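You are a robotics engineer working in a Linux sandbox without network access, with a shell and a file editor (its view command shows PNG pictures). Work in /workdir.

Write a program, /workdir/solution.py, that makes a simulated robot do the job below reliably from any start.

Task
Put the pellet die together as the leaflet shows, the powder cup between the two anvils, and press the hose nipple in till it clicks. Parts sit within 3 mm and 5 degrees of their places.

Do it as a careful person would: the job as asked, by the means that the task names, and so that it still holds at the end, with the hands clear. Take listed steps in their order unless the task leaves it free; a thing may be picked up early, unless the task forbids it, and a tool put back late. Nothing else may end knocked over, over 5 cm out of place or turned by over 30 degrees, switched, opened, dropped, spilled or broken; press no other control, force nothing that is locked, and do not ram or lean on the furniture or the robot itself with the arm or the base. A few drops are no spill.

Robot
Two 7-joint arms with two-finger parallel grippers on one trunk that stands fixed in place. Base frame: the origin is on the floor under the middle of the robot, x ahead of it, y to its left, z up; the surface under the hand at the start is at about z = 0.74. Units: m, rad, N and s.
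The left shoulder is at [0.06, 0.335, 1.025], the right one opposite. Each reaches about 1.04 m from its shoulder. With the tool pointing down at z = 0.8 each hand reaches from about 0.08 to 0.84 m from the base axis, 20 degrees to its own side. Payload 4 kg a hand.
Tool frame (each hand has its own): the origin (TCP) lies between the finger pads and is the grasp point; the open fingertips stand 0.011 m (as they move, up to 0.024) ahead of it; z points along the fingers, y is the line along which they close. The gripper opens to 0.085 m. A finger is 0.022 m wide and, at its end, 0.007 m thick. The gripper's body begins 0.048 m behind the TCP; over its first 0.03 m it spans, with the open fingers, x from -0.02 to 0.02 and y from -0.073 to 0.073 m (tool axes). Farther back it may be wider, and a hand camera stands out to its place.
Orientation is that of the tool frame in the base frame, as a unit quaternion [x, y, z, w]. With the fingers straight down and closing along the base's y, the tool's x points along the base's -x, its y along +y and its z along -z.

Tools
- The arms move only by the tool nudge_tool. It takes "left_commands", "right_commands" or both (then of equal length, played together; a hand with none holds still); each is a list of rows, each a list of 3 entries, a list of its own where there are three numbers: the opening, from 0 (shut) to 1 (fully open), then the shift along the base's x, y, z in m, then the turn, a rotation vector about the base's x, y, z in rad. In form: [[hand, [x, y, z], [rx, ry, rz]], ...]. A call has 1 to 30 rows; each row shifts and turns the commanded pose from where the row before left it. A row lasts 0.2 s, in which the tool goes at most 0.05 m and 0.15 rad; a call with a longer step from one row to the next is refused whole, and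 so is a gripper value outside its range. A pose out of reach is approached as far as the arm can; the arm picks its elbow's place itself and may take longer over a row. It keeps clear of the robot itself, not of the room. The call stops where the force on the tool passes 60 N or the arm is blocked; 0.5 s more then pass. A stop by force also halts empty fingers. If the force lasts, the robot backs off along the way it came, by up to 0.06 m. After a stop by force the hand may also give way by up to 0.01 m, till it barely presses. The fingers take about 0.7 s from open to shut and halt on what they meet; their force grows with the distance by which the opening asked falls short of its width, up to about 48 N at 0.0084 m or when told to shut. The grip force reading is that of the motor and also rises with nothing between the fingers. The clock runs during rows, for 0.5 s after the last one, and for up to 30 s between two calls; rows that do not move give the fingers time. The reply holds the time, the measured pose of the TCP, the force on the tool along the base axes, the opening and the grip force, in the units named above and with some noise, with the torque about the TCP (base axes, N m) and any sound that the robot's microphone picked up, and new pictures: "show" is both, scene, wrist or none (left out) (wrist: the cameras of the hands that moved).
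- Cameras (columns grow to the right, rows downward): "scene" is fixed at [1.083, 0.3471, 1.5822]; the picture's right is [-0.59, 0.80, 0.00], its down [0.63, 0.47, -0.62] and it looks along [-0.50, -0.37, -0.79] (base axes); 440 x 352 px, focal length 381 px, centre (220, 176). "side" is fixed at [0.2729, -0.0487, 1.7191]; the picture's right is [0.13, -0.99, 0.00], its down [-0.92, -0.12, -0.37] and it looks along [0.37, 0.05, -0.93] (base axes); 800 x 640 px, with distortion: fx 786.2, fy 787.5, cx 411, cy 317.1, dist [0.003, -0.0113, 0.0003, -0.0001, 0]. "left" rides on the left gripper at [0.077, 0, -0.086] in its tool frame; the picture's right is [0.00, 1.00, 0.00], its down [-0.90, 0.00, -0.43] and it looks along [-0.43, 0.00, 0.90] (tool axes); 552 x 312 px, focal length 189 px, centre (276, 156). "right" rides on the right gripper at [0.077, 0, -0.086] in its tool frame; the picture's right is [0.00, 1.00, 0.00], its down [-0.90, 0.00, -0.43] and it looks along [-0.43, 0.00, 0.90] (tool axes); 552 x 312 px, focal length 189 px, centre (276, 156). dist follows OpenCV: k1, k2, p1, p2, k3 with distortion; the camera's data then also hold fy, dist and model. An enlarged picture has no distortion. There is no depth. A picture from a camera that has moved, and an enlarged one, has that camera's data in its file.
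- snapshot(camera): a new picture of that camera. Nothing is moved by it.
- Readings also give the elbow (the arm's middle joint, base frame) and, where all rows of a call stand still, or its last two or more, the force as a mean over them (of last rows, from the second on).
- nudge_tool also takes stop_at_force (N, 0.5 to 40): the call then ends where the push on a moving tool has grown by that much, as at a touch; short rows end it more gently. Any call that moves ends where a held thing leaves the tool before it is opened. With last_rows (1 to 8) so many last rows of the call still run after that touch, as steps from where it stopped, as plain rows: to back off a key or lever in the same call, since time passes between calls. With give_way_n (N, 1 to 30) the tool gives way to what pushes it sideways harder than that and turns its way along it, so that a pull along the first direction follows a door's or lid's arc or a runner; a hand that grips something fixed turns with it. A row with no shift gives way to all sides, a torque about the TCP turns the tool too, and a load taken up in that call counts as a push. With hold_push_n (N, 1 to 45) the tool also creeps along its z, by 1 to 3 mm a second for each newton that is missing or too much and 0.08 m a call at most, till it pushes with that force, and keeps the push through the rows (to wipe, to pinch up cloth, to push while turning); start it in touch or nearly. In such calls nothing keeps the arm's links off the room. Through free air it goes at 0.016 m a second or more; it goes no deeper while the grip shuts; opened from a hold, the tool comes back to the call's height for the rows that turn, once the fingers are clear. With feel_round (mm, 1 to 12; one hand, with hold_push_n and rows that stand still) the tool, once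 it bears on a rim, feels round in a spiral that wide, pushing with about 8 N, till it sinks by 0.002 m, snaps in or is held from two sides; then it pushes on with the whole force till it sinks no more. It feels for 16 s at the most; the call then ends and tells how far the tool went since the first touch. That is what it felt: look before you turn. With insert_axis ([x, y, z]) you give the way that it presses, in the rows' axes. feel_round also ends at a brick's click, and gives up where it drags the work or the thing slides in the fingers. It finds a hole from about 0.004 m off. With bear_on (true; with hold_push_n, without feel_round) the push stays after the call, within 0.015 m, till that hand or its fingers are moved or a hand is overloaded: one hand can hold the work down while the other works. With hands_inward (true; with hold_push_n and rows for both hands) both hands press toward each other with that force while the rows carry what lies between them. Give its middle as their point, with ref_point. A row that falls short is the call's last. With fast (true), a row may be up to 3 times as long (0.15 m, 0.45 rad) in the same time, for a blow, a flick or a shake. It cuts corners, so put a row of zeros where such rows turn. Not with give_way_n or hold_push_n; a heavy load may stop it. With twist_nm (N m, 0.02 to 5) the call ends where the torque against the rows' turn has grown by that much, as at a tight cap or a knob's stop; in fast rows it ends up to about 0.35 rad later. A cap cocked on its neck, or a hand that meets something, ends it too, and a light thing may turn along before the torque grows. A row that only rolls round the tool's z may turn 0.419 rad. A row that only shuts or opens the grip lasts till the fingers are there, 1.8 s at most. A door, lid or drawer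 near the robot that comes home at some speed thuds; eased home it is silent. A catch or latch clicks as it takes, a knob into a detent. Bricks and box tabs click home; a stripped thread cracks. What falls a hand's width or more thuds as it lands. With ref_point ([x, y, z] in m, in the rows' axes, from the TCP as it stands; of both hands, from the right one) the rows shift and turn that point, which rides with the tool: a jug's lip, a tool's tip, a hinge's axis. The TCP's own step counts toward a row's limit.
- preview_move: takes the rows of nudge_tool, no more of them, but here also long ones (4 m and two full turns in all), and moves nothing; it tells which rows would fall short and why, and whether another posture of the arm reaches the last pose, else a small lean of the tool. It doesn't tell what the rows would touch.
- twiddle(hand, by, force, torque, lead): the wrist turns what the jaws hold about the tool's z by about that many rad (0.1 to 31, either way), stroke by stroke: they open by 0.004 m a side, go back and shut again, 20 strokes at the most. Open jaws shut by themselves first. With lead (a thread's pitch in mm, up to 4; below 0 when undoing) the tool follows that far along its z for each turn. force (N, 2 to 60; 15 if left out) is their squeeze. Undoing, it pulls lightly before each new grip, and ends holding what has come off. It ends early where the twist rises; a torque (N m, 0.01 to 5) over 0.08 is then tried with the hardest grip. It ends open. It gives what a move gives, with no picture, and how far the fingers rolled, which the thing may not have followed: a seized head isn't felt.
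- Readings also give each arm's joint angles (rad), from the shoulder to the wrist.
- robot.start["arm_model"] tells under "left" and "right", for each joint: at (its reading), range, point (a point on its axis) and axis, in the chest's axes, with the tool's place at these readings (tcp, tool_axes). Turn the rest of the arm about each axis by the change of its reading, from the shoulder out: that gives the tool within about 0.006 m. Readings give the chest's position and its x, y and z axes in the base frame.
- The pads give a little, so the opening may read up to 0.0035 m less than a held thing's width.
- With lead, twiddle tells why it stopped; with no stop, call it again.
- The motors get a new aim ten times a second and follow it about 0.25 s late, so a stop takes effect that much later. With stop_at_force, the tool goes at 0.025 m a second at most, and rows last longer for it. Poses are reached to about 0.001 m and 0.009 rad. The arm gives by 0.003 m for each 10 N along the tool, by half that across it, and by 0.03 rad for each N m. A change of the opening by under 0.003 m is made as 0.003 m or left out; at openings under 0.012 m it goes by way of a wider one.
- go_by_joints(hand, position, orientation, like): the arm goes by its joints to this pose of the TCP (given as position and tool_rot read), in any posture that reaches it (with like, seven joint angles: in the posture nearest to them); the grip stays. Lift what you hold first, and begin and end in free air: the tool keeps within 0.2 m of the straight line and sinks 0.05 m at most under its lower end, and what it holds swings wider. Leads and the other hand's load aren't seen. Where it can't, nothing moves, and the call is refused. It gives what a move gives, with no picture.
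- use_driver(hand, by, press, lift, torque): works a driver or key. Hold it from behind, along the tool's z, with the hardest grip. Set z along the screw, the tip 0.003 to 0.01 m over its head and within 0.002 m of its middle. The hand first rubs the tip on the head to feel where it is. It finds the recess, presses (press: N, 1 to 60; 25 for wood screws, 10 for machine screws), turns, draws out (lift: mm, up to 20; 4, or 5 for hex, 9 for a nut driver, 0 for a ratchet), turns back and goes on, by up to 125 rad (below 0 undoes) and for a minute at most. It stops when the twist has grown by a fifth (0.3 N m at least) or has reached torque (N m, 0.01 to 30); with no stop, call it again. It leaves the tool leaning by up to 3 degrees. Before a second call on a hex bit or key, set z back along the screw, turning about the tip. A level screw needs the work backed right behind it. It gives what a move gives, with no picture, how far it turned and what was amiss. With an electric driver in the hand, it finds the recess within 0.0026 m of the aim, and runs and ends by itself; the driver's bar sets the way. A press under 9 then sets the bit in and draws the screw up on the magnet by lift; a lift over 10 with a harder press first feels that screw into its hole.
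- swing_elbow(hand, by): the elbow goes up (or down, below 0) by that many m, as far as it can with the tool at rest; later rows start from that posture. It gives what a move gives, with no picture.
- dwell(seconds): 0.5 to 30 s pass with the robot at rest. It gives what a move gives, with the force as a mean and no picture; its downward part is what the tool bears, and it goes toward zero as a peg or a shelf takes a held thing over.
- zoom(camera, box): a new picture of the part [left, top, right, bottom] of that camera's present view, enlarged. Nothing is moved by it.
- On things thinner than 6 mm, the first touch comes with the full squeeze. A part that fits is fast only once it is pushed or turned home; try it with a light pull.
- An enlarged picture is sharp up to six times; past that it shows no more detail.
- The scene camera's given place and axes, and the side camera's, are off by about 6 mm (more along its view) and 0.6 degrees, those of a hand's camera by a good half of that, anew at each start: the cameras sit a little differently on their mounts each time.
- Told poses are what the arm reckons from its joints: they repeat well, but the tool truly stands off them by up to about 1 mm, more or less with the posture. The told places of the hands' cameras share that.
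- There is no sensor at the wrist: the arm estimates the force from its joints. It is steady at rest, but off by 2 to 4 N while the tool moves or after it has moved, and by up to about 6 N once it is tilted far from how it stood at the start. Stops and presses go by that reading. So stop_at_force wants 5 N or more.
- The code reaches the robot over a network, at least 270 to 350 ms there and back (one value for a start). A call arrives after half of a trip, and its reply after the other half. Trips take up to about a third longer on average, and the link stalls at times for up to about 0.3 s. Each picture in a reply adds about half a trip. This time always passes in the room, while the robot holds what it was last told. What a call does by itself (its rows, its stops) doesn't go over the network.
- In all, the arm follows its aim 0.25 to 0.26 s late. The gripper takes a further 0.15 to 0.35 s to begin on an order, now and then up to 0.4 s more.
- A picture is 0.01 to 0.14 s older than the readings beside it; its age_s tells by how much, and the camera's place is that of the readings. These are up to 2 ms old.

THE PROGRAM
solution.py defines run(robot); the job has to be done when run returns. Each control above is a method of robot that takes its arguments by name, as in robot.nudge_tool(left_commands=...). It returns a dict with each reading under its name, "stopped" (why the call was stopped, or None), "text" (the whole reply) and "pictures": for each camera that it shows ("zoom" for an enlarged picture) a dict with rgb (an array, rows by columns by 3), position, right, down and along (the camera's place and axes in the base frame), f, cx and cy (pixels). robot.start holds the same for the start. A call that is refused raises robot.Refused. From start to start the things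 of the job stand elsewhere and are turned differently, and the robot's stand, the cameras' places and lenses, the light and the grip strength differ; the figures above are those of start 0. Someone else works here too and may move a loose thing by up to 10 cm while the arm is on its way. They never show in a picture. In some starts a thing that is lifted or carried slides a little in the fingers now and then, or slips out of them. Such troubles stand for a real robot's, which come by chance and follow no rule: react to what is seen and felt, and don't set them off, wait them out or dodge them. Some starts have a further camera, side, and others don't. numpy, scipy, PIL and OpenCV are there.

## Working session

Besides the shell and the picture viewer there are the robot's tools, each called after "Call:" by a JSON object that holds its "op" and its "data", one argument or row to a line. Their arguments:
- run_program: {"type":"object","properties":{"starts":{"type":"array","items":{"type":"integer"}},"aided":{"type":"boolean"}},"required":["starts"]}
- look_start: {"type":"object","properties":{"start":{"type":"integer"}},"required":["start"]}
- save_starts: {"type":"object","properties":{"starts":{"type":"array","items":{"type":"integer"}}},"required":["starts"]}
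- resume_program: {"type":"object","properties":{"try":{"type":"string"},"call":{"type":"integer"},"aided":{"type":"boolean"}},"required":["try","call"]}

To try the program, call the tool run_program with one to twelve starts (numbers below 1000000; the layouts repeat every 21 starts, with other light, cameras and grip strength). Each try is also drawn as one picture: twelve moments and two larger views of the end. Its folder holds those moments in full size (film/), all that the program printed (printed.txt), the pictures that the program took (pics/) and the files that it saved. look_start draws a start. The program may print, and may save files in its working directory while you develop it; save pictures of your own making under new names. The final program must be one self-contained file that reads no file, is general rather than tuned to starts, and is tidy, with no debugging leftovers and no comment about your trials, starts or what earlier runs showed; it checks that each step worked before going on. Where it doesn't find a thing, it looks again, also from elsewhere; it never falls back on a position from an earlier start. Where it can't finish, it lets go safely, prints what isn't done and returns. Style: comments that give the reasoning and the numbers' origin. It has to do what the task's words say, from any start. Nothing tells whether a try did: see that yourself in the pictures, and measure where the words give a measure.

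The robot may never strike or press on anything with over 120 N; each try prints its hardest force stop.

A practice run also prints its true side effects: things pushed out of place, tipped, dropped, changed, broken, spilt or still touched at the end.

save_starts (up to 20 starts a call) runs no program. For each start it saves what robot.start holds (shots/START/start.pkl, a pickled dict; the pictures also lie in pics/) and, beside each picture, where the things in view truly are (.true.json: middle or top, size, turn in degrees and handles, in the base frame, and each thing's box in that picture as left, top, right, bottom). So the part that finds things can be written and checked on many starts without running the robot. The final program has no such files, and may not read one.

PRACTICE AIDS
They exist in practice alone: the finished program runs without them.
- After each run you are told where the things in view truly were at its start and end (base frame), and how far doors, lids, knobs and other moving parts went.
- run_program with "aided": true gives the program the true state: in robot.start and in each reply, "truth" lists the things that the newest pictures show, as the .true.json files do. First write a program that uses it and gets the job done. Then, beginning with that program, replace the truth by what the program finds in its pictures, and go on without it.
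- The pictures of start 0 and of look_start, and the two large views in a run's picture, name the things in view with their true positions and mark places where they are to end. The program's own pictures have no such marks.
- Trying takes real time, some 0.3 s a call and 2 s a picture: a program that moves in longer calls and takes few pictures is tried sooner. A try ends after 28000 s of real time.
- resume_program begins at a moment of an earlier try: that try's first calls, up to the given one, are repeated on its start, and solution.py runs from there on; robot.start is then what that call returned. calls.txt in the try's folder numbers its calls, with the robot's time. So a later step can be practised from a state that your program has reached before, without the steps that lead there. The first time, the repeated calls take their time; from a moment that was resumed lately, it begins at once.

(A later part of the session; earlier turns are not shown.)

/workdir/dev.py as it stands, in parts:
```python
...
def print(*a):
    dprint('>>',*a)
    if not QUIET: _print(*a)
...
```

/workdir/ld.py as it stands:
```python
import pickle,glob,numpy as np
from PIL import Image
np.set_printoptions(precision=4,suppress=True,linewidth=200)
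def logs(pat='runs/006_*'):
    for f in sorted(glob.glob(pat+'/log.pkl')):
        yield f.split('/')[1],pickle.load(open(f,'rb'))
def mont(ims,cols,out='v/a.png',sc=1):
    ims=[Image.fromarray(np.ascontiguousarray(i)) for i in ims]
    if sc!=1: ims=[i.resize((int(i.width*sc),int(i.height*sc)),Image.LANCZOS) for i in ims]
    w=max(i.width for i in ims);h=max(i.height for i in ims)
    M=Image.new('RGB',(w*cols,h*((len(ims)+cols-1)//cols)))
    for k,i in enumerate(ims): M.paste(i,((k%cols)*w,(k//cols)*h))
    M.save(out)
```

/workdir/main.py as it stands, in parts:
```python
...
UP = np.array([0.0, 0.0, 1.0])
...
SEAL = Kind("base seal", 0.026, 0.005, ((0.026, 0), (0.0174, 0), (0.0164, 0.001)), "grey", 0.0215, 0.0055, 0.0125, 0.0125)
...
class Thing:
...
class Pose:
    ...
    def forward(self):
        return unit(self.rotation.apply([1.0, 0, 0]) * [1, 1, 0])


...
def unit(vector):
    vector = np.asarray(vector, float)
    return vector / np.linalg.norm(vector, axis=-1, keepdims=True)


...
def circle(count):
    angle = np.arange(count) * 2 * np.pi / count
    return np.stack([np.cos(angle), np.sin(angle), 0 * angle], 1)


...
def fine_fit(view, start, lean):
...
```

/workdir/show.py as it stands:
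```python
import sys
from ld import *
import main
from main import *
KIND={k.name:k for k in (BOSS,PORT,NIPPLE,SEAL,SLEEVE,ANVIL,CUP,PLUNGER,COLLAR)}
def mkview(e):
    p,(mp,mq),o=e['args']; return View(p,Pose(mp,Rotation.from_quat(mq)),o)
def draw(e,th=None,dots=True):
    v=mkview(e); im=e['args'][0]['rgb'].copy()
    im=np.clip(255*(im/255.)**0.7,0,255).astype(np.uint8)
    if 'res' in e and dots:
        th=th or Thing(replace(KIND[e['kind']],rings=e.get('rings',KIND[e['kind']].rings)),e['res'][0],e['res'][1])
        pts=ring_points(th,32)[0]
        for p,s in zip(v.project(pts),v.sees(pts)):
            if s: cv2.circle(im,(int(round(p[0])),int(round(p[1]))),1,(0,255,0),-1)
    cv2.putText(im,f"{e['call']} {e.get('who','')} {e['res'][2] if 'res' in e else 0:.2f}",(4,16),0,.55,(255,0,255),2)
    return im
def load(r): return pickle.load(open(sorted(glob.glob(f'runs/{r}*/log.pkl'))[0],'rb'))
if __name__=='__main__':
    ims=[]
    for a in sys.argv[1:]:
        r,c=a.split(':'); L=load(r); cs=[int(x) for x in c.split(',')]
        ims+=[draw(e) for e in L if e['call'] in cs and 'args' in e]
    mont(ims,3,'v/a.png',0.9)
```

Call:
{"op": "run_program", "data": {
  "starts": [4,47,54,55,56,57,58,59,60,61,62,63],
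  "aided": true
}}

```text
start 4: the program ran to its end; ended at 238 s after 153 calls; force stops 0; side effects: none; picture: runs/019_start4/film.png
truly, at the start (base frame, m): die base middle [0.696, 0.068, 0.758], turned -105.0 degrees; base seal middle [0.709, 0.34, 0.756], turned -99.0 degrees; die sleeve middle [0.665, 0.216, 0.769], turned 144.0 degrees; sealing collar middle [0.686, 0.417, 0.751], turned 104.0 degrees; die anvil middle [0.705, -0.108, 0.753], turned -90.0 degrees; die anvil middle [0.765, -0.185, 0.753], turned -90.0 degrees; garnet powder cup middle [0.679, -0.179, 0.752], turned 103.0 degrees; die plunger middle [0.811, 0.048, 0.765], turned 121.0 degrees; hose nipple middle [0.765, -0.11, 0.77], turned -90.0 degrees
truly, at the end (base frame, m): die base middle [0.696, 0.068, 0.758], turned -105.0 degrees; base seal middle [0.696, 0.068, 0.768], turned -131.0 degrees; die sleeve middle [0.665, 0.216, 0.769], turned 144.0 degrees; sealing collar middle [0.686, 0.417, 0.751], turned 104.0 degrees; die anvil middle [0.705, -0.108, 0.753], turned -90.0 degrees; die anvil middle [0.765, -0.185, 0.753], turned -90.0 degrees; garnet powder cup middle [0.679, -0.179, 0.752], turned 103.0 degrees; die plunger middle [0.811, 0.048, 0.765], turned 121.0 degrees; hose nipple middle [0.683, 0.02, 0.773], turned -79.0 degrees; anvil board middle [0.76, -0.15, 0.75], turned -90.0 degrees; sleeve board middle [0.766, 0.364, 0.747], turned -99.0 degrees; leaflet middle [1.036, 0.13, 0.873], turned -89.0 degrees
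Trying again: the base seal does not go home.
Trying again: the base seal does not go home.
Trying again: the base seal does not go home.
Trying again: the base seal does not go home.
Trying again: the base seal does not go home.
Trying again: the base seal does not go home.
 "solution.py", line 779, in fit
    raise Trouble(f"the {step.kind.name} could not be fitted")
<run_path>.Trouble: the base seal could not be fitted

start 47: the program ran to its end; ended at 428 s after 265 calls; force stops 0; side effects: none; picture: runs/019_start47/film.png
truly, at the start (base frame, m): die base middle [0.712, -0.081, 0.758], turned -78.0 degrees; base seal middle [0.659, 0.191, 0.756], turned -92.0 degrees; die sleeve middle [0.774, 0.311, 0.773], turned 141.0 degrees; sealing collar middle [0.588, 0.213, 0.748], turned 164.0 degrees; die anvil middle [0.646, -0.272, 0.753], turned -77.0 degrees; die anvil middle [0.722, -0.333, 0.753], turned -77.0 degrees; garnet powder cup middle [0.642, -0.343, 0.752], turned 19.0 degrees; die plunger middle [0.529, -0.227, 0.765], turned 83.0 degrees; hose nipple middle [0.705, -0.26, 0.77], turned -77.0 degrees; anvil board middle [0.71, -0.3, 0.75], turned -77.0 degrees; sleeve board middle [0.713, 0.221, 0.747], turned -92.0 degrees
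truly, at the end (base frame, m): die base middle [0.712, -0.081, 0.758], turned -78.0 degrees; base seal middle [0.712, -0.081, 0.764], turned -136.0 degrees; die sleeve middle [0.712, -0.081, 0.796], turned 108.0 degrees; sealing collar middle [0.713, -0.082, 0.83], turned 139.0 degrees; die anvil middle [0.712, -0.081, 0.783], turned -68.0 degrees; die anvil middle [0.712, -0.081, 0.809], turned -59.0 degrees; garnet powder cup middle [0.712, -0.081, 0.796], turned 36.0 degrees; die plunger middle [0.712, -0.081, 0.841], turned 91.0 degrees; hose nipple middle [0.723, -0.13, 0.773], turned -68.0 degrees; anvil board middle [0.71, -0.3, 0.75], turned -77.0 degrees; sleeve board middle [0.713, 0.221, 0.747], turned -92.0 degrees
Trying again: the base seal does not go home.
Trying again: the die anvil is no longer where it was.

start 54: the program ran to its end; ended at 337 s after 210 calls; force stops 0; side effects: none; picture: runs/019_start54/film.png
truly, at the start (base frame, m): die base middle [0.686, 0.066, 0.758], turned -98.0 degrees; base seal middle [0.661, 0.314, 0.756], turned -100.0 degrees; die sleeve middle [0.557, 0.181, 0.769], turned 107.0 degrees; sealing collar middle [0.75, 0.372, 0.751], turned 30.0 degrees; die anvil middle [0.647, -0.1, 0.753], turned -70.0 degrees; die anvil middle [0.699, -0.189, 0.753], turned -90.0 degrees; garnet powder cup middle [0.649, -0.183, 0.752], turned 83.0 degrees; die plunger middle [0.892, -0.19, 0.765], turned 107.0 degrees; hose nipple middle [0.699, -0.114, 0.77], turned -90.0 degrees; anvil board middle [0.694, -0.154, 0.75], turned -90.0 degrees
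truly, at the end (base frame, m): die base middle [0.686, 0.066, 0.758], turned -98.0 degrees; base seal middle [0.686, 0.066, 0.764], turned -130.0 degrees; die sleeve middle [0.686, 0.066, 0.796], turned 101.0 degrees; sealing collar middle [0.686, 0.066, 0.83], turned 3.0 degrees; die anvil middle [0.686, 0.066, 0.783], turned -67.0 degrees; die anvil middle [0.686, 0.067, 0.809], turned -76.0 degrees; garnet powder cup middle [0.687, 0.066, 0.796], turned 110.0 degrees; die plunger middle [0.686, 0.066, 0.841], turned 129.0 degrees; hose nipple middle [0.679, 0.016, 0.773], turned -78.0 degrees; sleeve board middle [0.718, 0.336, 0.747], turned -100.0 degrees; anvil board middle [0.694, -0.154, 0.75], turned -90.0 degrees

start 55: the program ran to its end; ended at 445 s after 271 calls; force stops 0; side effects: none; picture: runs/019_start55/film.png
truly, at the start (base frame, m): die base middle [0.663, 0.069, 0.758], turned -97.0 degrees; base seal middle [0.642, 0.319, 0.756], turned -86.0 degrees; die sleeve middle [0.784, 0.153, 0.769], turned -110.0 degrees; sealing collar middle [0.684, 0.218, 0.745], turned 48.0 degrees; die anvil middle [0.669, -0.097, 0.753], turned 14.0 degrees; die anvil middle [0.715, -0.185, 0.753], turned -90.0 degrees; garnet powder cup middle [0.648, -0.185, 0.752], turned -90.0 degrees; die plunger middle [0.61, -0.036, 0.765], turned -1.0 degrees; hose nipple middle [0.715, -0.11, 0.77], turned -90.0 degrees; anvil board middle [0.71, -0.15, 0.75], turned -90.0 degrees; sleeve board middle [0.692, 0.354, 0.747], turned -86.0 degrees
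truly, at the end (base frame, m): die base middle [0.663, 0.069, 0.758], turned -97.0 degrees; base seal middle [0.663, 0.069, 0.764], turned -127.0 degrees; die sleeve middle [0.663, 0.07, 0.796], turned -120.0 degrees; sealing collar middle [0.664, 0.07, 0.83], turned 35.0 degrees; die anvil middle [0.663, 0.07, 0.783], turned 33.0 degrees; die anvil middle [0.664, 0.07, 0.809], turned -75.0 degrees; garnet powder cup middle [0.663, 0.07, 0.796], turned -76.0 degrees; die plunger middle [0.664, 0.07, 0.841], turned 5.0 degrees; hose nipple middle [0.657, 0.02, 0.773], turned -75.0 degrees; sleeve board middle [0.691, 0.353, 0.747], turned -86.0 degrees; anvil board middle [0.71, -0.15, 0.75], turned -90.0 degrees
Trying again: the powder cup is no longer where it was.

start 56: the program ran to its end; ended at 268 s after 168 calls; force stops 0; side effects: none; picture: runs/019_start56/film.png
truly, at the start (base frame, m): die base middle [0.669, -0.036, 0.758], turned -105.0 degrees; base seal middle [0.658, 0.158, 0.756], turned -90.0 degrees; die sleeve middle [0.712, 0.285, 0.772], turned 113.0 degrees; sealing collar middle [0.548, 0.186, 0.745], turned 136.0 degrees; die anvil middle [0.655, -0.258, 0.753], turned -90.0 degrees; die anvil middle [0.715, -0.335, 0.753], turned -90.0 degrees; garnet powder cup middle [0.65, -0.352, 0.752], turned 134.0 degrees; die plunger middle [0.784, -0.159, 0.765], turned -27.0 degrees; hose nipple middle [0.715, -0.26, 0.77], turned -90.0 degrees; sleeve board middle [0.71, 0.19, 0.747], turned -90.0 degrees; anvil board middle [0.71, -0.3, 0.75], turned -90.0 degrees
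truly, at the end (base frame, m): die base middle [0.669, -0.036, 0.758], turned -105.0 degrees; base seal middle [0.669, -0.036, 0.768], turned -117.0 degrees; die sleeve middle [0.712, 0.285, 0.772], turned 113.0 degrees; sealing collar middle [0.548, 0.186, 0.745], turned 136.0 degrees; die anvil middle [0.655, -0.258, 0.753], turned -90.0 degrees; die anvil middle [0.715, -0.335, 0.753], turned -90.0 degrees; garnet powder cup middle [0.65, -0.352, 0.752], turned 134.0 degrees; die plunger middle [0.784, -0.159, 0.765], turned -27.0 degrees; hose nipple middle [0.656, -0.085, 0.773], turned -73.0 degrees; sleeve board middle [0.71, 0.19, 0.747], turned -90.0 degrees; anvil board middle [0.71, -0.3, 0.75], turned -90.0 degrees; leaflet middle [0.965, -0.093, 0.873], turned -84.0 degrees
Trying again: the base seal does not go home.
Trying again: the base seal does not go home.
Trying again: the base seal does not go home.
Trying again: the base seal does not go home.
Trying again: the base seal does not go home.
Trying again: the base seal does not go home.
 "solution.py", line 779, in fit
    raise Trouble(f"the {step.kind.name} could not be fitted")
<run_path>.Trouble: the base seal could not be fitted

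start 57: the program ran to its end; ended at 395 s after 246 calls; force stops 0; side effects: none; picture: runs/019_start57/film.png
truly, at the start (base frame, m): die base middle [0.707, 0.111, 0.758], turned -128.0 degrees; base seal middle [0.67, 0.299, 0.756], turned -82.0 degrees; die sleeve middle [0.5, 0.261, 0.769], turned 112.0 degrees; sealing collar middle [0.801, 0.391, 0.751], turned 122.0 degrees; die anvil middle [0.655, -0.108, 0.753], turned -90.0 degrees; die anvil middle [0.715, -0.185, 0.753], turned -90.0 degrees; garnet powder cup middle [0.666, -0.178, 0.752], turned -108.0 degrees; die plunger middle [0.687, -0.277, 0.765], turned 172.0 degrees; hose nipple middle [0.715, -0.11, 0.77], turned -90.0 degrees; sleeve board middle [0.717, 0.337, 0.747], turned -82.0 degrees; anvil board middle [0.71, -0.15, 0.75], turned -90.0 degrees
truly, at the end (base frame, m): die base middle [0.707, 0.111, 0.758], turned -128.0 degrees; base seal middle [0.707, 0.111, 0.764], turned -113.0 degrees; die sleeve middle [0.706, 0.111, 0.796], turned 102.0 degrees; sealing collar middle [0.707, 0.111, 0.83], turned 98.0 degrees; die anvil middle [0.706, 0.111, 0.783], turned -74.0 degrees; die anvil middle [0.707, 0.111, 0.809], turned -73.0 degrees; garnet powder cup middle [0.706, 0.111, 0.796], turned -94.0 degrees; die plunger middle [0.707, 0.111, 0.841], turned -159.0 degrees; hose nipple middle [0.676, 0.071, 0.773], turned -77.0 degrees; sleeve board middle [0.717, 0.337, 0.747], turned -82.0 degrees; anvil board middle [0.71, -0.15, 0.75], turned -90.0 degrees

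start 58: the program ran to its end; ended at 364 s after 219 calls; force stops 0; side effects: none; picture: runs/019_start58/film.png
truly, at the start (base frame, m): die base middle [0.7, 0.084, 0.758], turned -92.0 degrees; base seal middle [0.662, 0.308, 0.756], turned -88.0 degrees; die sleeve middle [0.597, 0.207, 0.769], turned -17.0 degrees; sealing collar middle [0.577, 0.478, 0.745], turned -74.0 degrees; die anvil middle [0.651, -0.105, 0.753], turned -96.0 degrees; die anvil middle [0.703, -0.188, 0.753], turned -96.0 degrees; garnet powder cup middle [0.636, -0.181, 0.752], turned -96.0 degrees; die plunger middle [0.797, -0.024, 0.765], turned 0.0 degrees; hose nipple middle [0.711, -0.114, 0.77], turned -96.0 degrees; anvil board middle [0.702, -0.153, 0.75], turned -96.0 degrees; sleeve board middle [0.713, 0.342, 0.747], turned -88.0 degrees
truly, at the end (base frame, m): die base middle [0.7, 0.084, 0.758], turned -92.0 degrees; base seal middle [0.701, 0.084, 0.764], turned -125.0 degrees; die sleeve middle [0.7, 0.084, 0.796], turned -26.0 degrees; sealing collar middle [0.7, 0.085, 0.83], turned -110.0 degrees; die anvil middle [0.7, 0.084, 0.783], turned -72.0 degrees; die anvil middle [0.701, 0.084, 0.809], turned -75.0 degrees; garnet powder cup middle [0.7, 0.084, 0.796], turned -74.0 degrees; die plunger middle [0.7, 0.084, 0.841], turned 10.0 degrees; hose nipple middle [0.698, 0.034, 0.773], turned -84.0 degrees; sleeve board middle [0.712, 0.34, 0.747], turned -88.0 degrees; anvil board middle [0.702, -0.153, 0.75], turned -96.0 degrees

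start 59: the program ran to its end; ended at 327 s after 201 calls; force stops 0; side effects: none; picture: runs/019_start59/film.png
truly, at the start (base frame, m): die base middle [0.684, 0.068, 0.758], turned -92.0 degrees; base seal middle [0.653, 0.325, 0.756], turned -71.0 degrees; die sleeve middle [0.549, 0.187, 0.769], turned -159.0 degrees; sealing collar middle [0.692, 0.194, 0.745], turned -95.0 degrees; die anvil middle [0.655, -0.108, 0.753], turned -90.0 degrees; die anvil middle [0.715, -0.185, 0.753], turned -90.0 degrees; garnet powder cup middle [0.648, -0.185, 0.752], turned -90.0 degrees; die plunger middle [0.796, -0.008, 0.765], turned -123.0 degrees; hose nipple middle [0.715, -0.11, 0.77], turned -90.0 degrees; anvil board middle [0.71, -0.15, 0.75], turned -90.0 degrees; sleeve board middle [0.692, 0.373, 0.747], turned -71.0 degrees
truly, at the end (base frame, m): die base middle [0.684, 0.068, 0.758], turned -92.0 degrees; base seal middle [0.684, 0.067, 0.764], turned -100.0 degrees; die sleeve middle [0.684, 0.068, 0.796], turned -165.0 degrees; sealing collar middle [0.684, 0.068, 0.83], turned -105.0 degrees; die anvil middle [0.684, 0.068, 0.783], turned -83.0 degrees; die anvil middle [0.684, 0.068, 0.809], turned -76.0 degrees; garnet powder cup middle [0.684, 0.068, 0.796], turned -77.0 degrees; die plunger middle [0.684, 0.067, 0.841], turned -122.0 degrees; hose nipple middle [0.682, 0.018, 0.773], turned -78.0 degrees; sleeve board middle [0.692, 0.373, 0.747], turned -71.0 degrees; anvil board middle [0.71, -0.15, 0.75], turned -90.0 degrees

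start 60: the program ran to its end; ended at 468 s after 299 calls; force stops 0; side effects: none; picture: runs/019_start60/film.png
truly, at the start (base frame, m): die base middle [0.683, 0.065, 0.758], turned -100.0 degrees; base seal middle [0.641, 0.3, 0.756], turned -91.0 degrees; die sleeve middle [0.681, 0.204, 0.769], turned -89.0 degrees; sealing collar middle [0.725, 0.493, 0.745], turned -60.0 degrees; die anvil middle [0.655, -0.108, 0.753], turned -90.0 degrees; die anvil middle [0.715, -0.185, 0.753], turned -90.0 degrees; garnet powder cup middle [0.636, -0.197, 0.752], turned 77.0 degrees; die plunger middle [0.856, -0.239, 0.765], turned -36.0 degrees; hose nipple middle [0.715, -0.11, 0.77], turned -90.0 degrees; sleeve board middle [0.694, 0.331, 0.747], turned -91.0 degrees; anvil board middle [0.71, -0.15, 0.75], turned -90.0 degrees
truly, at the end (base frame, m): die base middle [0.683, 0.065, 0.758], turned -100.0 degrees; base seal middle [0.684, 0.064, 0.765], turned -128.0 degrees; die sleeve middle [0.684, 0.065, 0.796], turned -97.0 degrees; sealing collar middle [0.684, 0.065, 0.83], turned -98.0 degrees; die anvil middle [0.683, 0.065, 0.783], turned -78.0 degrees; die anvil middle [0.684, 0.065, 0.809], turned -74.0 degrees; garnet powder cup middle [0.684, 0.065, 0.796], turned 98.0 degrees; die plunger middle [0.684, 0.065, 0.841], turned -10.0 degrees; hose nipple middle [0.675, 0.015, 0.773], turned -80.0 degrees; sleeve board middle [0.692, 0.329, 0.747], turned -91.0 degrees; anvil board middle [0.71, -0.15, 0.75], turned -90.0 degrees
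Trying again: the base seal does not go home.
Trying again: the base seal does not go home.
Trying again: the base seal does not go home.
Trying again: the die sleeve is no longer where it was.

start 61: the program ran to its end; ended at 367 s after 251 calls; force stops 0; side effects: none; picture: runs/019_start61/film.png
truly, at the start (base frame, m): die base middle [0.686, -0.006, 0.758], turned -97.0 degrees; base seal middle [0.656, 0.221, 0.756], turned -72.0 degrees; die sleeve middle [0.554, 0.025, 0.769], turned -112.0 degrees; sealing collar middle [0.705, 0.122, 0.745], turned 89.0 degrees; die anvil middle [0.616, -0.208, 0.753], turned 53.0 degrees; die anvil middle [0.696, -0.287, 0.753], turned -81.0 degrees; garnet powder cup middle [0.631, -0.285, 0.752], turned 41.0 degrees; die plunger middle [0.78, -0.009, 0.765], turned 158.0 degrees; hose nipple middle [0.685, -0.213, 0.77], turned -81.0 degrees; anvil board middle [0.686, -0.253, 0.75], turned -81.0 degrees; sleeve board middle [0.695, 0.267, 0.747], turned -72.0 degrees; leaflet middle [0.949, 0.018, 0.873], turned -87.0 degrees
truly, at the end (base frame, m): die base middle [0.686, -0.006, 0.758], turned -97.0 degrees; base seal middle [0.686, -0.006, 0.764], turned -102.0 degrees; die sleeve middle [0.686, -0.006, 0.796], turned -109.0 degrees; sealing collar middle [0.686, -0.006, 0.83], turned 78.0 degrees; die anvil middle [0.685, -0.006, 0.783], turned 61.0 degrees; die anvil middle [0.686, -0.006, 0.809], turned -63.0 degrees; garnet powder cup middle [0.685, -0.006, 0.796], turned 65.0 degrees; die plunger middle [0.686, -0.006, 0.841], turned 161.0 degrees; hose nipple middle [0.68, -0.056, 0.773], turned -67.0 degrees; sleeve board middle [0.693, 0.266, 0.747], turned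 -72.0 degrees; anvil board middle [0.686, -0.253, 0.75], turned -81.0 degrees
Trying again: the base seal does not go home.

start 62: the program ran to its end; ended at 286 s after 192 calls; force stops 0; side effects: none; picture: runs/019_start62/film.png
truly, at the start (base frame, m): die base middle [0.687, 0.108, 0.758], turned -86.0 degrees; base seal middle [0.653, 0.327, 0.756], turned -89.0 degrees; die sleeve middle [0.629, 0.43, 0.775], turned -65.0 degrees; sealing collar middle [0.623, 0.224, 0.745], turned 81.0 degrees; die anvil middle [0.661, -0.115, 0.753], turned -85.0 degrees; die anvil middle [0.727, -0.187, 0.753], turned -85.0 degrees; garnet powder cup middle [0.66, -0.192, 0.752], turned -85.0 degrees; die plunger middle [0.581, 0.082, 0.765], turned -127.0 degrees; hose nipple middle [0.721, -0.112, 0.77], turned -85.0 degrees; sleeve board middle [0.704, 0.36, 0.747], turned -89.0 degrees; anvil board middle [0.719, -0.152, 0.75], turned -85.0 degrees
truly, at the end (base frame, m): die base middle [0.687, 0.108, 0.758], turned -86.0 degrees; base seal middle [0.688, 0.108, 0.772], turned -124.0 degrees; die sleeve middle [0.629, 0.429, 0.775], turned -65.0 degrees; sealing collar middle [0.623, 0.224, 0.745], turned 81.0 degrees; die anvil middle [0.661, -0.115, 0.753], turned -85.0 degrees; die anvil middle [0.727, -0.187, 0.753], turned -85.0 degrees; garnet powder cup middle [0.66, -0.193, 0.752], turned -85.0 degrees; die plunger middle [0.581, 0.082, 0.765], turned -127.0 degrees; hose nipple middle [0.69, 0.058, 0.773], turned -70.0 degrees; sleeve board middle [0.704, 0.359, 0.747], turned -89.0 degrees; anvil board middle [0.719, -0.152, 0.75], turned -85.0 degrees; leaflet middle [0.964, 0.087, 0.873], turned -87.0 degrees
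Trying again: the base seal does not go home.
Trying again: the base seal does not go home.
Trying again: the base seal does not go home.
Trying again: the base seal does not go home.
Trying again: the base seal does not go home.
Trying again: the base seal does not go home.
 "solution.py", line 779, in fit
    raise Trouble(f"the {step.kind.name} could not be fitted")
<run_path>.Trouble: the base seal could not be fitted

start 63: the program ran to its end; ended at 244 s after 159 calls; force stops 0; side effects: none; picture: runs/019_start63/film.png
truly, at the start (base frame, m): die base middle [0.648, 0.042, 0.758], turned -94.0 degrees; base seal middle [0.662, 0.28, 0.756], turned -77.0 degrees; die sleeve middle [0.543, 0.169, 0.769], turned 107.0 degrees; sealing collar middle [0.633, 0.341, 0.751], turned -68.0 degrees; die anvil middle [0.655, -0.158, 0.753], turned -90.0 degrees; die anvil middle [0.715, -0.235, 0.753], turned -90.0 degrees; garnet powder cup middle [0.648, -0.235, 0.752], turned -90.0 degrees; die plunger middle [0.888, -0.215, 0.765], turned 54.0 degrees; hose nipple middle [0.715, -0.16, 0.77], turned -90.0 degrees; sleeve board middle [0.706, 0.323, 0.747], turned -77.0 degrees; anvil board middle [0.71, -0.2, 0.75], turned -90.0 degrees
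truly, at the end (base frame, m): die base middle [0.648, 0.042, 0.758], turned -94.0 degrees; base seal middle [0.648, 0.042, 0.769], turned -102.0 degrees; die sleeve middle [0.543, 0.169, 0.769], turned 107.0 degrees; sealing collar middle [0.632, 0.34, 0.751], turned -68.0 degrees; die anvil middle [0.655, -0.158, 0.753], turned -90.0 degrees; die anvil middle [0.715, -0.235, 0.753], turned -90.0 degrees; garnet powder cup middle [0.648, -0.235, 0.752], turned -90.0 degrees; die plunger middle [0.888, -0.215, 0.765], turned 54.0 degrees; hose nipple middle [0.644, -0.008, 0.773], turned -79.0 degrees; sleeve board middle [0.705, 0.322, 0.747], turned -78.0 degrees; anvil board middle [0.71, -0.2, 0.75], turned -90.0 degrees; leaflet middle [0.973, 0.044, 0.873], turned -92.0 degrees
Trying again: the base seal does not go home.
Trying again: the base seal does not go home.
Trying again: the base seal does not go home.
Trying again: the base seal does not go home.
Trying again: the base seal does not go home.
Trying again: the base seal does not go home.
 "solution.py", line 779, in fit
    raise Trouble(f"the {step.kind.name} could not be fitted")
<run_path>.Trouble: the base seal could not be fitted
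```

```bash
cd /workdir; for r in 62 63 58; do echo == $r; ./lg 019_start$r | sed -n '/PLAN base seal/,/PLAN die sleeve/p' | grep -E "PEEK|saf|hold_push|inspect" | sed -n 5,17p; done
```

```text
== 62
PEEK 67 [('seal' [0.688 0.107 0.774] 11)]
#70 MEAS inspect seal ok sup 0.91 top [0.6876 0.1075 0.7764] d [0.  0.2 9.2] lean 9.8 err [-0.1  0.3 -0. ] tt 11
PEEK 70 [('seal' [0.688 0.107 0.774] 11)]
#72 MEAS inspect seal ok sup 0.93 top [0.6872 0.107  0.7755] d [-0.3 -0.3  0.3] lean 8.3 err [-0.4 -0.  -0.9] tt 11
#75 t120.3 l n9 ask36.0 {'saf': 15} [0.6896 0.1067 0.801] F [0.6 1.1 3.7] o 0.0364 g 0.3 stopped in row 9 (left hand): FORCE
#78 MEAS inspect seal ok sup 0.94 top [0.689  0.1071 0.7754] d [ 1.5 -0.2  8.2] lean 17.4 err [ 0.3 -0.6  0. ] tt 18
PEEK 78 [('seal' [0.688 0.108 0.773] 18)]
#80 MEAS inspect seal ok sup 0.84 top [0.6869 0.1079 0.7751] d [-0.7  0.6 -0.1] lean 13.3 err [-0.6 -0.3 -0.3] tt 18
#85 t135.0 l n9 ask36.0 {'saf': 25} [0.6895 0.1064 0.8008] F [1.9 1.1 1.3] o 0.0364 g 0.2 stopped in row 9 (left hand): FORCE
#88 MEAS inspect seal ok sup 0.86 top [0.6884 0.1072 0.7747] d [ 0.9 -0.1  7.5] lean 13.0 err [-0.1 -0.7 -0.7] tt 17
PEEK 88 [('seal' [0.688 0.108 0.773] 17)]
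#90 MEAS inspect seal ok sup 0.92 top [0.687  0.1077 0.7751] d [-0.5  0.4 -0.1] lean 16.5 err [-0.3 -0.5 -0.3] tt 17
#92 MEAS inspect seal ok sup 0.95 top [0.687  0.1078 0.7752] d [-0.5  0.5  8. ] lean 16.6 err [-0.3 -0.5 -0.2] tt 17
== 63
PEEK 71 [('seal' [0.648 0.041 0.774] 13)]
#74 MEAS inspect seal ok sup 0.92 top [0.6472 0.0406 0.7759] d [-0.6 -1.1  9.2] lean 12.5 err [-0.5  0.  -0.6] tt 13
PEEK 74 [('seal' [0.648 0.041 0.774] 13)]
#76 MEAS inspect seal ok sup 0.96 top [0.6471 0.0405 0.7756] d [-0.7 -1.1  0.9] lean 12.5 err [-0.6 -0.  -0.8] tt 13
#81 t125.2 l n9 ask36.0 {'saf': 15} [0.6501 0.0402 0.8044] F [-0.5 -0.6 3.2] o 0.0364 g 0.1 stopped in row 7 (left hand): FORCE
#84 MEAS inspect seal ok sup 0.95 top [0.6476 0.0406 0.7747] d [-0.2 -1.   8. ] lean 7.9 err [-0.3 -1.1 -1.8] tt 10
PEEK 84 [('seal' [0.648 0.042 0.774] 10)]
#86 MEAS inspect seal ok sup 0.96 top [0.6479 0.0405 0.7748] d [ 0.1 -1.1  0.1] lean 11.2 err [-0.1 -1.  -1.6] tt 10
#89 t137.9 l n9 ask36.0 {'saf': 25} [0.6518 0.0395 0.7983] F [-4.0 3.6 19.9] o 0.0312 g 23.9 
#92 MEAS inspect seal ok sup 0.95 top [0.6483 0.0417 0.7721] d [0.4 0.  5.3] lean 7.9 err [-0.1 -0.2 -1.4] tt 10
PEEK 92 [('seal' [0.648 0.042 0.771] 10)]
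#94 MEAS inspect seal ok sup 0.95 top [0.6471 0.0421 0.7721] d [-0.7  0.5  5.4] lean 9.2 err [-0.5 -0.1 -1.3] tt 10
PEEK 94 [('seal' [0.648 0.042 0.771] 10)]
== 58
PEEK 69 [('seal' [0.7 0.083 0.775] 7)]
#72 MEAS inspect seal ok sup 0.91 top [0.7    0.0835 0.7779] d [-0.3 -0.9  9.7] lean 6.7 err [0.2 0.8 0.4] tt 7
PEEK 72 [('seal' [0.7 0.083 0.775] 7)]
#74 MEAS inspect seal ok sup 0.94 top [0.7006 0.0837 0.7771] d [ 0.2 -0.7  0.9] lean 4.0 err [ 0.4  0.7 -0.4] tt 7
#79 t134.2 l n9 ask36.0 {'saf': 15} [0.7046 0.0829 0.7937] F [-1.8 -0.8 9.5] o 0.0368 g 1.5 
#82 MEAS inspect seal ok sup 0.93 top [0.7006 0.0841 0.7687] d [ 0.3 -0.4  0.6] lean 0.3 err [-0.4  0.1  1.2] tt 2
PEEK 82 [('seal' [0.701 0.084 0.765] 2)]
```

```bash
cd /workdir && python - <<'EOF'
from show import *
for f in sorted(glob.glob('runs/019*/log.pkl')):
    L=pickle.load(open(f,'rb')); out=[]
    E=[e for e in L if e['tag']=='meas' and e['kind']=='base seal' and e['who']=='inspect'][:6:2]
    for e in E:
        v=mkview(e); g=Thing(SEAL,e['res'][0],UP)
        K=replace(SEAL,rings=SEAL.rings[:2])
        r=max([fine_fit(v,Thing(K,e['res'][0],unit(UP+s)),0.1) for s in np.vstack([0.12*circle(6),0.25*circle(8)])],key=lambda t:t.support)
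        h=np.arctan2(*v.tool.forward[1::-1]); tt=[t['tilt'] for t in e['truth'] if 'seal' in t['name'] and 'base' in t['name']]
        out.append(f"z{r.top[2]:.4f} lean {r.lean:.0f}/{tt} dir {np.degrees(np.arctan2(r.axis[1],r.axis[0])-h):.0f} s{r.support:.2f}")
    print(f.split('/')[1],' | '.join(out))
EOF
grep -h ">>" runs/019*/log.txt | sort | uniq -c; python ev.py 019 | head -50
```

```text
019_start4 z0.7772 lean 3/[4] dir 177 s0.97 | z0.7750 lean 10/[11] dir 182 s0.97 | z0.7702 lean 5/[5] dir -5 s0.99
019_start47 z0.7758 lean 9/[10] dir -132 s0.93 | z0.7724 lean 6/[7] dir 178 s0.96 | z0.7700 lean 3/[3] dir 52 s0.92
019_start54 z0.7764 lean 9/[10] dir -85 s0.98 | z0.7663 lean 2/[0] dir -72 s0.86
019_start55 z0.7774 lean 6/[6] dir -127 s0.97 | z0.7772 lean 6/[5] dir -131 s0.97 | z0.7709 lean 8/[9] dir 5 s0.96
019_start56 z0.7767 lean 7/[7] dir -99 s0.98 | z0.7729 lean 8/[8] dir 2 s0.97 | z0.7726 lean 8/[9] dir -0 s0.98
019_start57 z0.7766 lean 9/[8] dir -158 s0.97 | z0.7685 lean 2/[4] dir 17 s0.90
019_start58 z0.7776 lean 7/[7] dir -102 s0.95 | z0.7688 lean 4/[2] dir -47 s0.80
019_start59 z0.7783 lean 4/[4] dir -125 s0.98 | z0.7667 lean 2/[0] dir -61 s0.90
019_start60 z0.7787 lean 4/[4] dir -103 s0.98 | z0.7750 lean 2/[2] dir 183 s0.98 | z0.7714 lean 9/[9] dir -1 s0.97
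019_start61 z0.7759 lean 9/[10] dir -66 s0.95 | z0.7727 lean 10/[11] dir 2 s0.93 | z0.7719 lean 10/[10] dir 1 s0.94
019_start62 z0.7764 lean 11/[11] dir -16 s0.97 | z0.7752 lean 17/[18] dir -0 s0.97 | z0.7750 lean 17/[17] dir 0 s0.98
019_start63 z0.7757 lean 13/[13] dir -95 s0.96 | z0.7751 lean 10/[10] dir -81 s0.97 | z0.7723 lean 10/[10] dir 2 s0.95
     29 >> Trying again: the base seal does not go home.
      1 >> Trying again: the die anvil is no longer where it was.
      1 >> Trying again: the die sleeve is no longer where it was.
      1 >> Trying again: the powder cup is no longer where it was.
anvil   aim_at       33 miss 0 mean [-0.24  0.23 -0.27  0.65  0.96] sd [0.58 0.46 0.49 0.55] minsup 0.78 t 0.07
anvil   check_hold   48 miss 0 mean [-0.3   0.15 -0.36  0.19  0.88] sd [0.64 0.59 0.55 0.35] minsup 0.60 t 0.10
anvil   inspect      30 miss 0 mean [-0.15 -0.03  0.07  2.62  0.94] sd [0.63 0.57 0.59 1.16] minsup 0.77 t 0.06
anvil   search       31 miss 0 mean [-0.15  0.05 -0.52  0.47  0.95] sd [0.93 0.88 0.76 0.34] minsup 0.85 t 0.07
base    insert       20 miss 0 mean [-0.51  0.06  0.24  0.14  0.99] sd [0.51 0.54 0.57 0.09] minsup 0.96 t 0.06
base    inspect       1 miss 0 mean [-0.23  0.93 -0.49  0.13  0.85] sd [0. 0. 0. 0.] minsup 0.85 t 0.04
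base    search       12 miss 0 mean [-0.37  0.34  1.26  0.47  0.94] sd [1.33 1.1  1.25 0.22] minsup 0.87 t 0.07
collar  aim_at       16 miss 0 mean [-0.46  0.41 -0.02  0.66  0.93] sd [0.49 0.55 0.38 0.53] minsup 0.80 t 0.10
collar  check_hold   24 miss 0 mean [-0.53  0.16  0.23  0.13  0.89] sd [0.43 0.52 0.68 0.47] minsup 0.82 t 0.07
collar  inspect       8 miss 8 mean [nan nan nan nan nan] sd [nan nan nan nan] minsup nan t nan
collar  search       17 miss 0 mean [-0.24  0.12 -0.22  0.51  0.89] sd [1.32 1.14 1.   0.46] minsup 0.78 t 0.09
cup     aim_at       17 miss 0 mean [-0.11  0.09  0.36  0.61  1.  ] sd [0.47 0.52 0.43 0.96] minsup 0.99 t 0.07
cup     check_hold   24 miss 0 mean [0.1  0.04 0.22 0.22 0.96] sd [0.49 0.51 0.51 0.32] minsup 0.88 t 0.05
cup     inspect      10 miss 0 mean [-0.24 -0.25  0.35  1.74  0.93] sd [0.46 0.62 0.42 0.66] minsup 0.90 t 0.05
cup     search       16 miss 0 mean [-0.28  0.09  1.29  0.34  0.99] sd [0.95 1.   0.45 0.34] minsup 0.89 t 0.07
nipple  aim_at       24 miss 0 mean [ 0.01 -0.18  0.84  0.22  0.95] sd [0.5  0.51 0.6  0.13] minsup 0.92 t 0.10
nipple  check_hold   36 miss 0 mean [-0.13 -0.28 -0.64  0.3   0.8 ] sd [0.5  0.62 0.56 0.33] minsup 0.60 t 0.17
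nipple  inspect      25 miss 0 mean [ 0.01 -0.09  0.18  0.23  0.97] sd [0.41 0.61 0.47 0.14] minsup 0.94 t 0.06
nipple  search       12 miss 0 mean [-0.39 -0.06  1.03  0.27  0.94] sd [0.91 0.98 2.24 0.16] minsup 0.83 t 0.09
plunger aim_at       16 miss 0 mean [-0.19  0.3  -0.41  0.72  0.97] sd [0.41 0.67 0.38 0.5 ] minsup 0.91 t 0.07
plunger check_hold   24 miss 0 mean [-0.02  0.19 -0.43  0.32  0.91] sd [0.43 0.58 0.54 0.37] minsup 0.81 t 0.05
plunger insert        8 miss 0 mean [-0.52  0.3  -0.23  0.23  0.98] sd [0.48 0.48 0.39 0.07] minsup 0.96 t 0.06
plunger inspect       8 miss 0 mean [ 0.04  0.56 -0.74  1.31  0.96] sd [0.48 0.64 0.45 0.61] minsup 0.93 t 0.05
plunger search       15 miss 0 mean [-0.4   0.64  0.62  0.51  0.9 ] sd [1.52 0.92 0.97 0.3 ] minsup 0.80 t 0.07
seal    aim_at       24 miss 0 mean [-0.45 -0.05  0.07  0.75  0.82] sd [0.37 0.61 0.4  0.93] minsup 0.74 t 0.21
seal    check_hold   36 miss 0 mean [-0.63  0.15 -0.41 -0.15  0.89] sd [0.55 0.52 0.65 1.23] minsup 0.60 t 0.05
seal    inspect     142 miss 11 mean [-0.32 -0.12 -0.31 -0.3   0.82] sd [0.45 0.64 0.64 0.94] minsup 0.55 t 0.58
seal    search       12 miss 0 mean [-0.08  0.06 -1.04  1.99  0.81] sd [1.   1.16 0.53 1.44] minsup 0.69 t 0.32
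sleeve  aim_at       16 miss 0 mean [-0.45  0.14  0.12  0.49  0.98] sd [0.5  0.58 0.4  0.34] minsup 0.94 t 0.10
sleeve  check_hold   24 miss 0 mean [-0.4   0.02  0.6   0.26  0.94] sd [0.49 0.42 0.5  0.65] minsup 0.89 t 0.07
sleeve  insert       32 miss 0 mean [-0.09  0.14 -0.07 -0.24  0.99] sd [0.55 0.6  0.55 0.6 ] minsup 0.92 t 0.07
sleeve  inspect      11 miss 0 mean [-0.6  -0.04  0.57  0.09  0.98] sd [0.57 0.33 0.54 0.55] minsup 0.96 t 0.06
sleeve  search       13 miss 0 mean [-0.14  0.06 -0.2   0.31  0.95] sd [1.23 1.1  0.86 0.25] minsup 0.78 t 0.09
('019_start47', 66, 'check_hold', 'base seal') [-1.45  0.22 -2.63  6.43  0.6   0.31]
('019_start47', 77, 'inspect', 'base seal') [nan nan nan nan nan nan]
('019_start47', 79, 'inspect', 'base seal') [nan nan nan nan nan nan]
('019_start47', 264, 'inspect', 'sealing collar') [nan nan nan nan nan nan]
('019_start54', 81, 'inspect', 'base seal') [-1.11 -1.38 -0.11  3.38  0.72  0.47]
('019_start54', 123, 'aim_at', 'powder cup') [0.66 0.51 1.1  4.26 1.   0.07]
('019_start54', 142, 'inspect', 'powder cup') [ 0.57 -0.27  1.39  2.27  0.9   0.05]
('019_start54', 160, 'inspect', 'die anvil') [ 0.57 -0.96  0.48  2.91  0.87  0.05]
('019_start54', 165, 'inspect', 'die anvil') [ 0.68 -0.88  0.66  3.27  0.77  0.05]
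('019_start54', 170, 'inspect', 'die anvil') [ 0.85 -0.93  0.68  3.14  0.88  0.05]
('019_start54', 209, 'inspect', 'sealing collar') [nan nan nan nan nan nan]
('019_start55', 89, 'inspect', 'base seal') [-0.37 -0.46 -3.77  5.36  0.55  0.46]
('019_start55', 97, 'inspect', 'base seal') [nan nan nan nan nan nan]
('019_start55', 127, 'aim_at', 'die anvil') [-0.63  0.69  0.22  2.08  1.    0.08]
('019_start55', 146, 'inspect', 'die anvil') [-1.17  0.19  0.12  2.87  0.96  0.05]
('019_start55', 151, 'inspect', 'die anvil') [-0.69  0.19  0.29  3.73  1.    0.05]
('019_start55', 156, 'inspect', 'die anvil') [-0.99 -0.35  0.61  3.83  0.97  0.05]/workdir/ev.py:24: RuntimeWarning: Mean of empty slice
  a=np.array(G[k]); print(f"{k[0]:8}{k[1]:11}{len(a):4} miss {np.isnan(a[:,0]).sum()} mean",np.nanmean(a[:,:5],0),'sd',np.nanstd(a[:,:4],0),'minsup %.2f t %.2f'%(np.nanmin(a[:,4]),np.nanmean(a[:,5])))
numpy/lib/_nanfunctions_impl.py:2015: RuntimeWarning: Degrees of freedom <= 0 for slice.
  var = nanvar(a, axis=axis, dtype=dtype, out=out, ddof=ddof,
/workdir/ev.py:24: RuntimeWarning: All-NaN slice encountered
  a=np.array(G[k]); print(f"{k[0]:8}{k[1]:11}{len(a):4} miss {np.isnan(a[:,0]).sum()} mean",np.nanmean(a[:,:5],0),'sd',np.nanstd(a[:,:4],0),'minsup %.2f t %.2f'%(np.nanmin(a[:,4]),np.nanmean(a[:,5])))
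Exception ignored on flushing sys.stdout:
BrokenPipeError: [Errno 32] Broken pipe
```

```bash
cd /workdir && for r in 47 55 60 61; do echo == $r; ./lg 019_start$r | grep -E "inspect seal" | cut -c1-150| tail -4; done; python show.py 019_start47:66,77,87 019_start55:89,97 019_start54:81
```

```text
== 47
#93 MEAS inspect seal ok sup 0.90 top [ 0.7108 -0.0812  0.7698] d [-0.  -0.3  3.2] lean 0.1 err [-1.2 -0.2 -0.7] tt 3
#95 MEAS inspect seal ok sup 0.89 top [ 0.7108 -0.0811  0.7699] d [-0.  -0.1  3.3] lean 1.2 err [-1.2 -0.1 -0.6] tt 3
#100 MEAS inspect seal ok sup 0.92 top [ 0.7107 -0.081   0.7697] d [-0.2 -0.1  3.1] lean 1.4 err [-1.4 -0.1 -0.8] tt 3
#105 MEAS inspect seal ok sup 0.90 top [ 0.711  -0.0813  0.7694] d [ 0.2 -0.3  2.8] lean 1.5 err [-1.  -0.3 -1.1] tt 3
== 55
#91 MEAS inspect seal ok sup 0.96 top [0.6614 0.0693 0.7776] d [-1.  -0.4  2.4] lean 5.5 err [-0.4  0.4  0.1] tt 6
#97 MEAS inspect seal ok sup 0.94 top [0.6615 0.069  0.7773] d [-0.8 -0.7 10.1] lean 5.0 err [-1.3  0.1 -0.2] tt 5
#99 MEAS inspect seal ok sup 0.95 top [0.6614 0.0692 0.7773] d [-0.9 -0.5  2.1] lean 5.3 err [-1.3  0.2 -0.2] tt 5
#104 MEAS inspect seal ok sup 0.94 top [0.6621 0.0698 0.7694] d [-0.3  0.1  2.2] lean 3.7 err [-1.1  0.8 -2.1] tt 9
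== 60
#118 MEAS inspect seal ok sup 0.99 top [0.6828 0.0646 0.7708] d [ 0.3 -0.3  3.5] lean 7.7 err [-0.5 -0.3  0.3] tt 8
#120 MEAS inspect seal ok sup 0.98 top [0.6828 0.0649 0.7698] d [0.3 0.  2.5] lean 4.8 err [-0.4  0.  -0.7] tt 8
#128 MEAS inspect seal ok sup 0.97 top [0.6829 0.0645 0.7695] d [ 0.4 -0.4  2.2] lean 6.2 err [-0.3 -0.3 -0.9] tt 8
#134 MEAS inspect seal ok sup 0.96 top [0.6825 0.0649 0.769 ] d [ 0.  -0.   1.7] lean 3.1 err [-0.5  0.7 -0.5] tt 7
== 61
#100 MEAS inspect seal ok sup 0.90 top [ 0.6857 -0.0061  0.7721] d [ 0.4 -0.1  5. ] lean 9.0 err [-0.6  0.1 -0.4] tt 10
#102 MEAS inspect seal ok sup 0.94 top [ 0.6844 -0.0055  0.7724] d [-1.   0.5  5.3] lean 8.8 err [-1.3  0.3 -0.1] tt 10
#108 MEAS inspect seal ok sup 0.91 top [ 0.6844 -0.0054  0.7723] d [-0.9  0.6  5.2] lean 8.9 err [-1.2  0.4 -0.2] tt 10
#116 MEAS inspect seal ok sup 0.93 top [ 0.6856 -0.0062  0.7667] d [ 0.2 -0.2 -0.3] lean 0.0 err [-0.4 -0.2  0.2] tt 0
```

View /workdir/v/a.png

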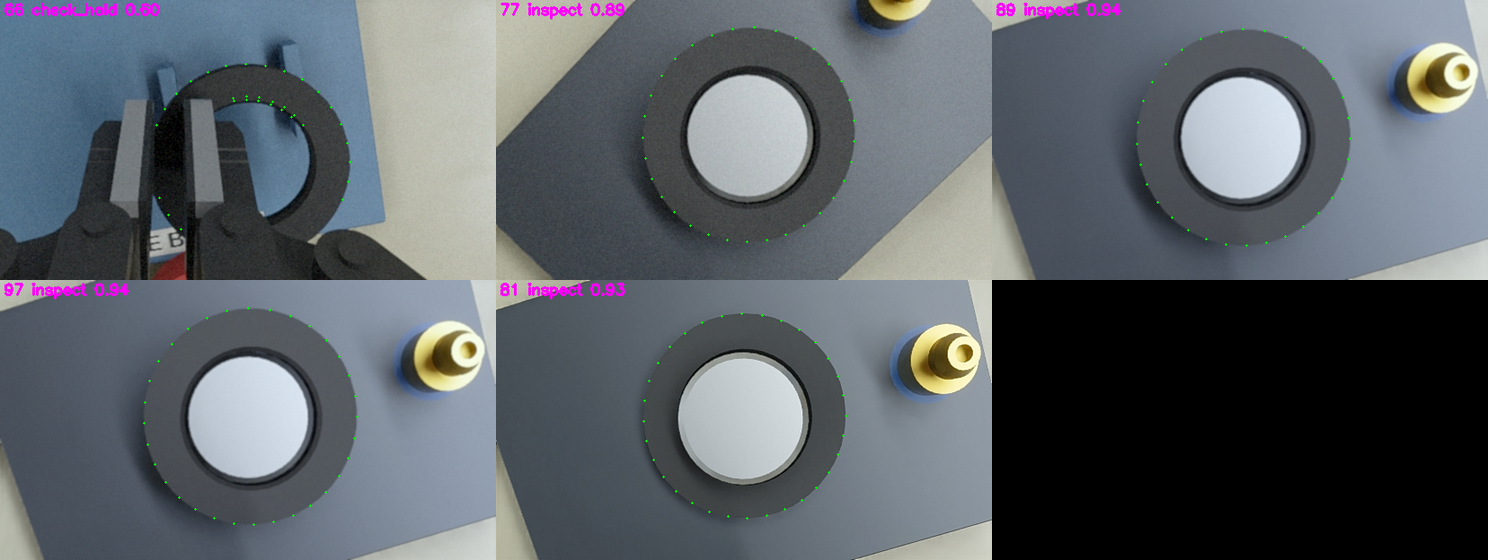

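```bash
cd /workdir && ./lg 019_start47 | sed -n '/^#80 /,/^#106 /p' | grep -v MEAS; ./lg 019_start60 | sed -n '/^#110 /,/^#135 /p' | grep -E "saf|PEEK"
```

```text
#80 t128.3 l n5 ask36.0  [0.7104 -0.0817 0.8072] F [-1.0 -0.9 -0.2] o 0.0364 g 0.1 
#81 t129.4 l n1 ask36.0  [0.712 -0.0821 0.8094] F [-0.2 -0.9 0.1] o 0.0364 g 0.1 
#82 t132.1 l n9 ask36.0 {'saf': 15} [0.7126 -0.0821 0.7985] F [-0.2 -1.4 0.7] o 0.0364 g 0.0 stopped in row 9 (left hand): FORCE
#83 t134.3 l n7 ask36.0  [0.7118 -0.0824 0.8591] F [-1.2 0.2 0.3] o 0.0364 g 0.0 
#84 t135.9 l n3 ask50.0  [0.6663 -0.0514 0.8439] F [-0.3 -0.4 0.5] o 0.0504 g 0.0 
PEEK 85 [('seal' [0.712 -0.081 0.771] 7)]
#86 t138.8 l n4 ask36.0  [0.7123 -0.0832 0.8098] F [-0.1 -1.1 0.1] o 0.0364 g 0.0 
#87 t139.8 l n1 ask36.0  [0.7128 -0.0821 0.8097] F [0.0 -0.9 0.1] o 0.0364 g 0.2 
#88 t140.9 l n1 ask36.0  [0.7136 -0.0824 0.8092] F [0.2 -0.9 0.3] o 0.0364 g 0.0 
#89 t142.0 l n1 ask36.0  [0.7127 -0.0825 0.809] F [0.3 -0.6 0.1] o 0.0364 g 0.0 
#90 t144.6 l n9 ask36.0 {'saf': 25} [0.714 -0.0827 0.7954] F [-4.4 1.9 14.1] o 0.0369 g 1.4 
#91 t146.8 l n6 ask36.0  [0.7132 -0.0828 0.8435] F [-0.5 -0.6 -0.1] o 0.0364 g 0.1 
#92 t148.3 l n3 ask50.0  [0.6666 -0.0512 0.8433] F [0.1 -0.9 0.9] o 0.0504 g 0.2 
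PEEK 93 [('seal' [0.712 -0.081 0.768] 3)]
>> Trying again: the base seal does not go home.
#94 t150.1 l n2 ask50.0  [0.6663 -0.0519 0.8412] F [0.1 -1.7 1.1] o 0.0504 g 0.0 
PEEK 95 [('seal' [0.712 -0.081 0.768] 3)]
#96 t152.4 l n5 ask36.0  [0.7127 -0.0823 0.8088] F [-0.9 -0.2 -0.2] o 0.0364 g 0.0 
#97 t155.4 l n9 ask36.0 {'saf': 15} [0.7124 -0.0822 0.7955] F [-1.2 -0.6 1.2] o 0.0364 g 0.0 stopped in row 9 (left hand): FORCE
#98 t157.4 l n6 ask36.0  [0.712 -0.0827 0.8548] F [0.3 -0.2 0.0] o 0.0364 g 0.1 
#99 t158.9 l n3 ask50.0  [0.6668 -0.0514 0.8432] F [-0.3 0.6 0.1] o 0.0504 g 0.0 
PEEK 100 [('seal' [0.712 -0.081 0.768] 3)]
#101 t161.6 l n5 ask36.0  [0.7128 -0.0825 0.8086] F [-0.7 -0.4 0.5] o 0.0364 g 0.0 
#102 t164.3 l n9 ask36.0 {'saf': 25} [0.713 -0.083 0.7953] F [-6.6 3.3 15.2] o 0.0369 g 2.0 
#103 t166.3 l n6 ask36.0  [0.7124 -0.0829 0.8428] F [-0.5 -0.9 -0.8] o 0.0364 g 0.1 
#104 t168.3 l n4 ask50.0  [0.6665 -0.0514 0.844] F [-1.0 -1.0 0.2] o 0.0504 g 0.1 
PEEK 105 [('seal' [0.712 -0.081 0.768] 3)]
PLAN die sleeve left [-2. 16.]
#106 t172.6 l n14 ask64.0  [0.7193 0.3168 0.8448] F [-0.9 -0.4 0.2] o 0.0643 g 0.1 
PEEK 112 [('seal' [0.683 0.065 0.768] 9)]
#115 t187.3 l n9 ask36.0 {'saf': 25} [0.6851 0.0647 0.7958] F [-8.0 4.4 17.1] o 0.0372 g 1.7 
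PEEK 118 [('seal' [0.683 0.065 0.768] 8)]
PEEK 120 [('seal' [0.683 0.065 0.768] 8)]
#125 t201.0 l n9 ask36.0 {'saf': 15} [0.6848 0.0634 0.7958] F [-2.3 1.8 1.5] o 0.0365 g 0.1 stopped in row 9 (left hand): FORCE
PEEK 128 [('seal' [0.683 0.065 0.768] 8)]
#131 t211.3 l n9 ask36.0 {'saf': 25} [0.6847 0.0629 0.7953] F [-5.6 3.2 17.2] o 0.0367 g 1.6 
PEEK 134 [('seal' [0.683 0.064 0.767] 7)]
```

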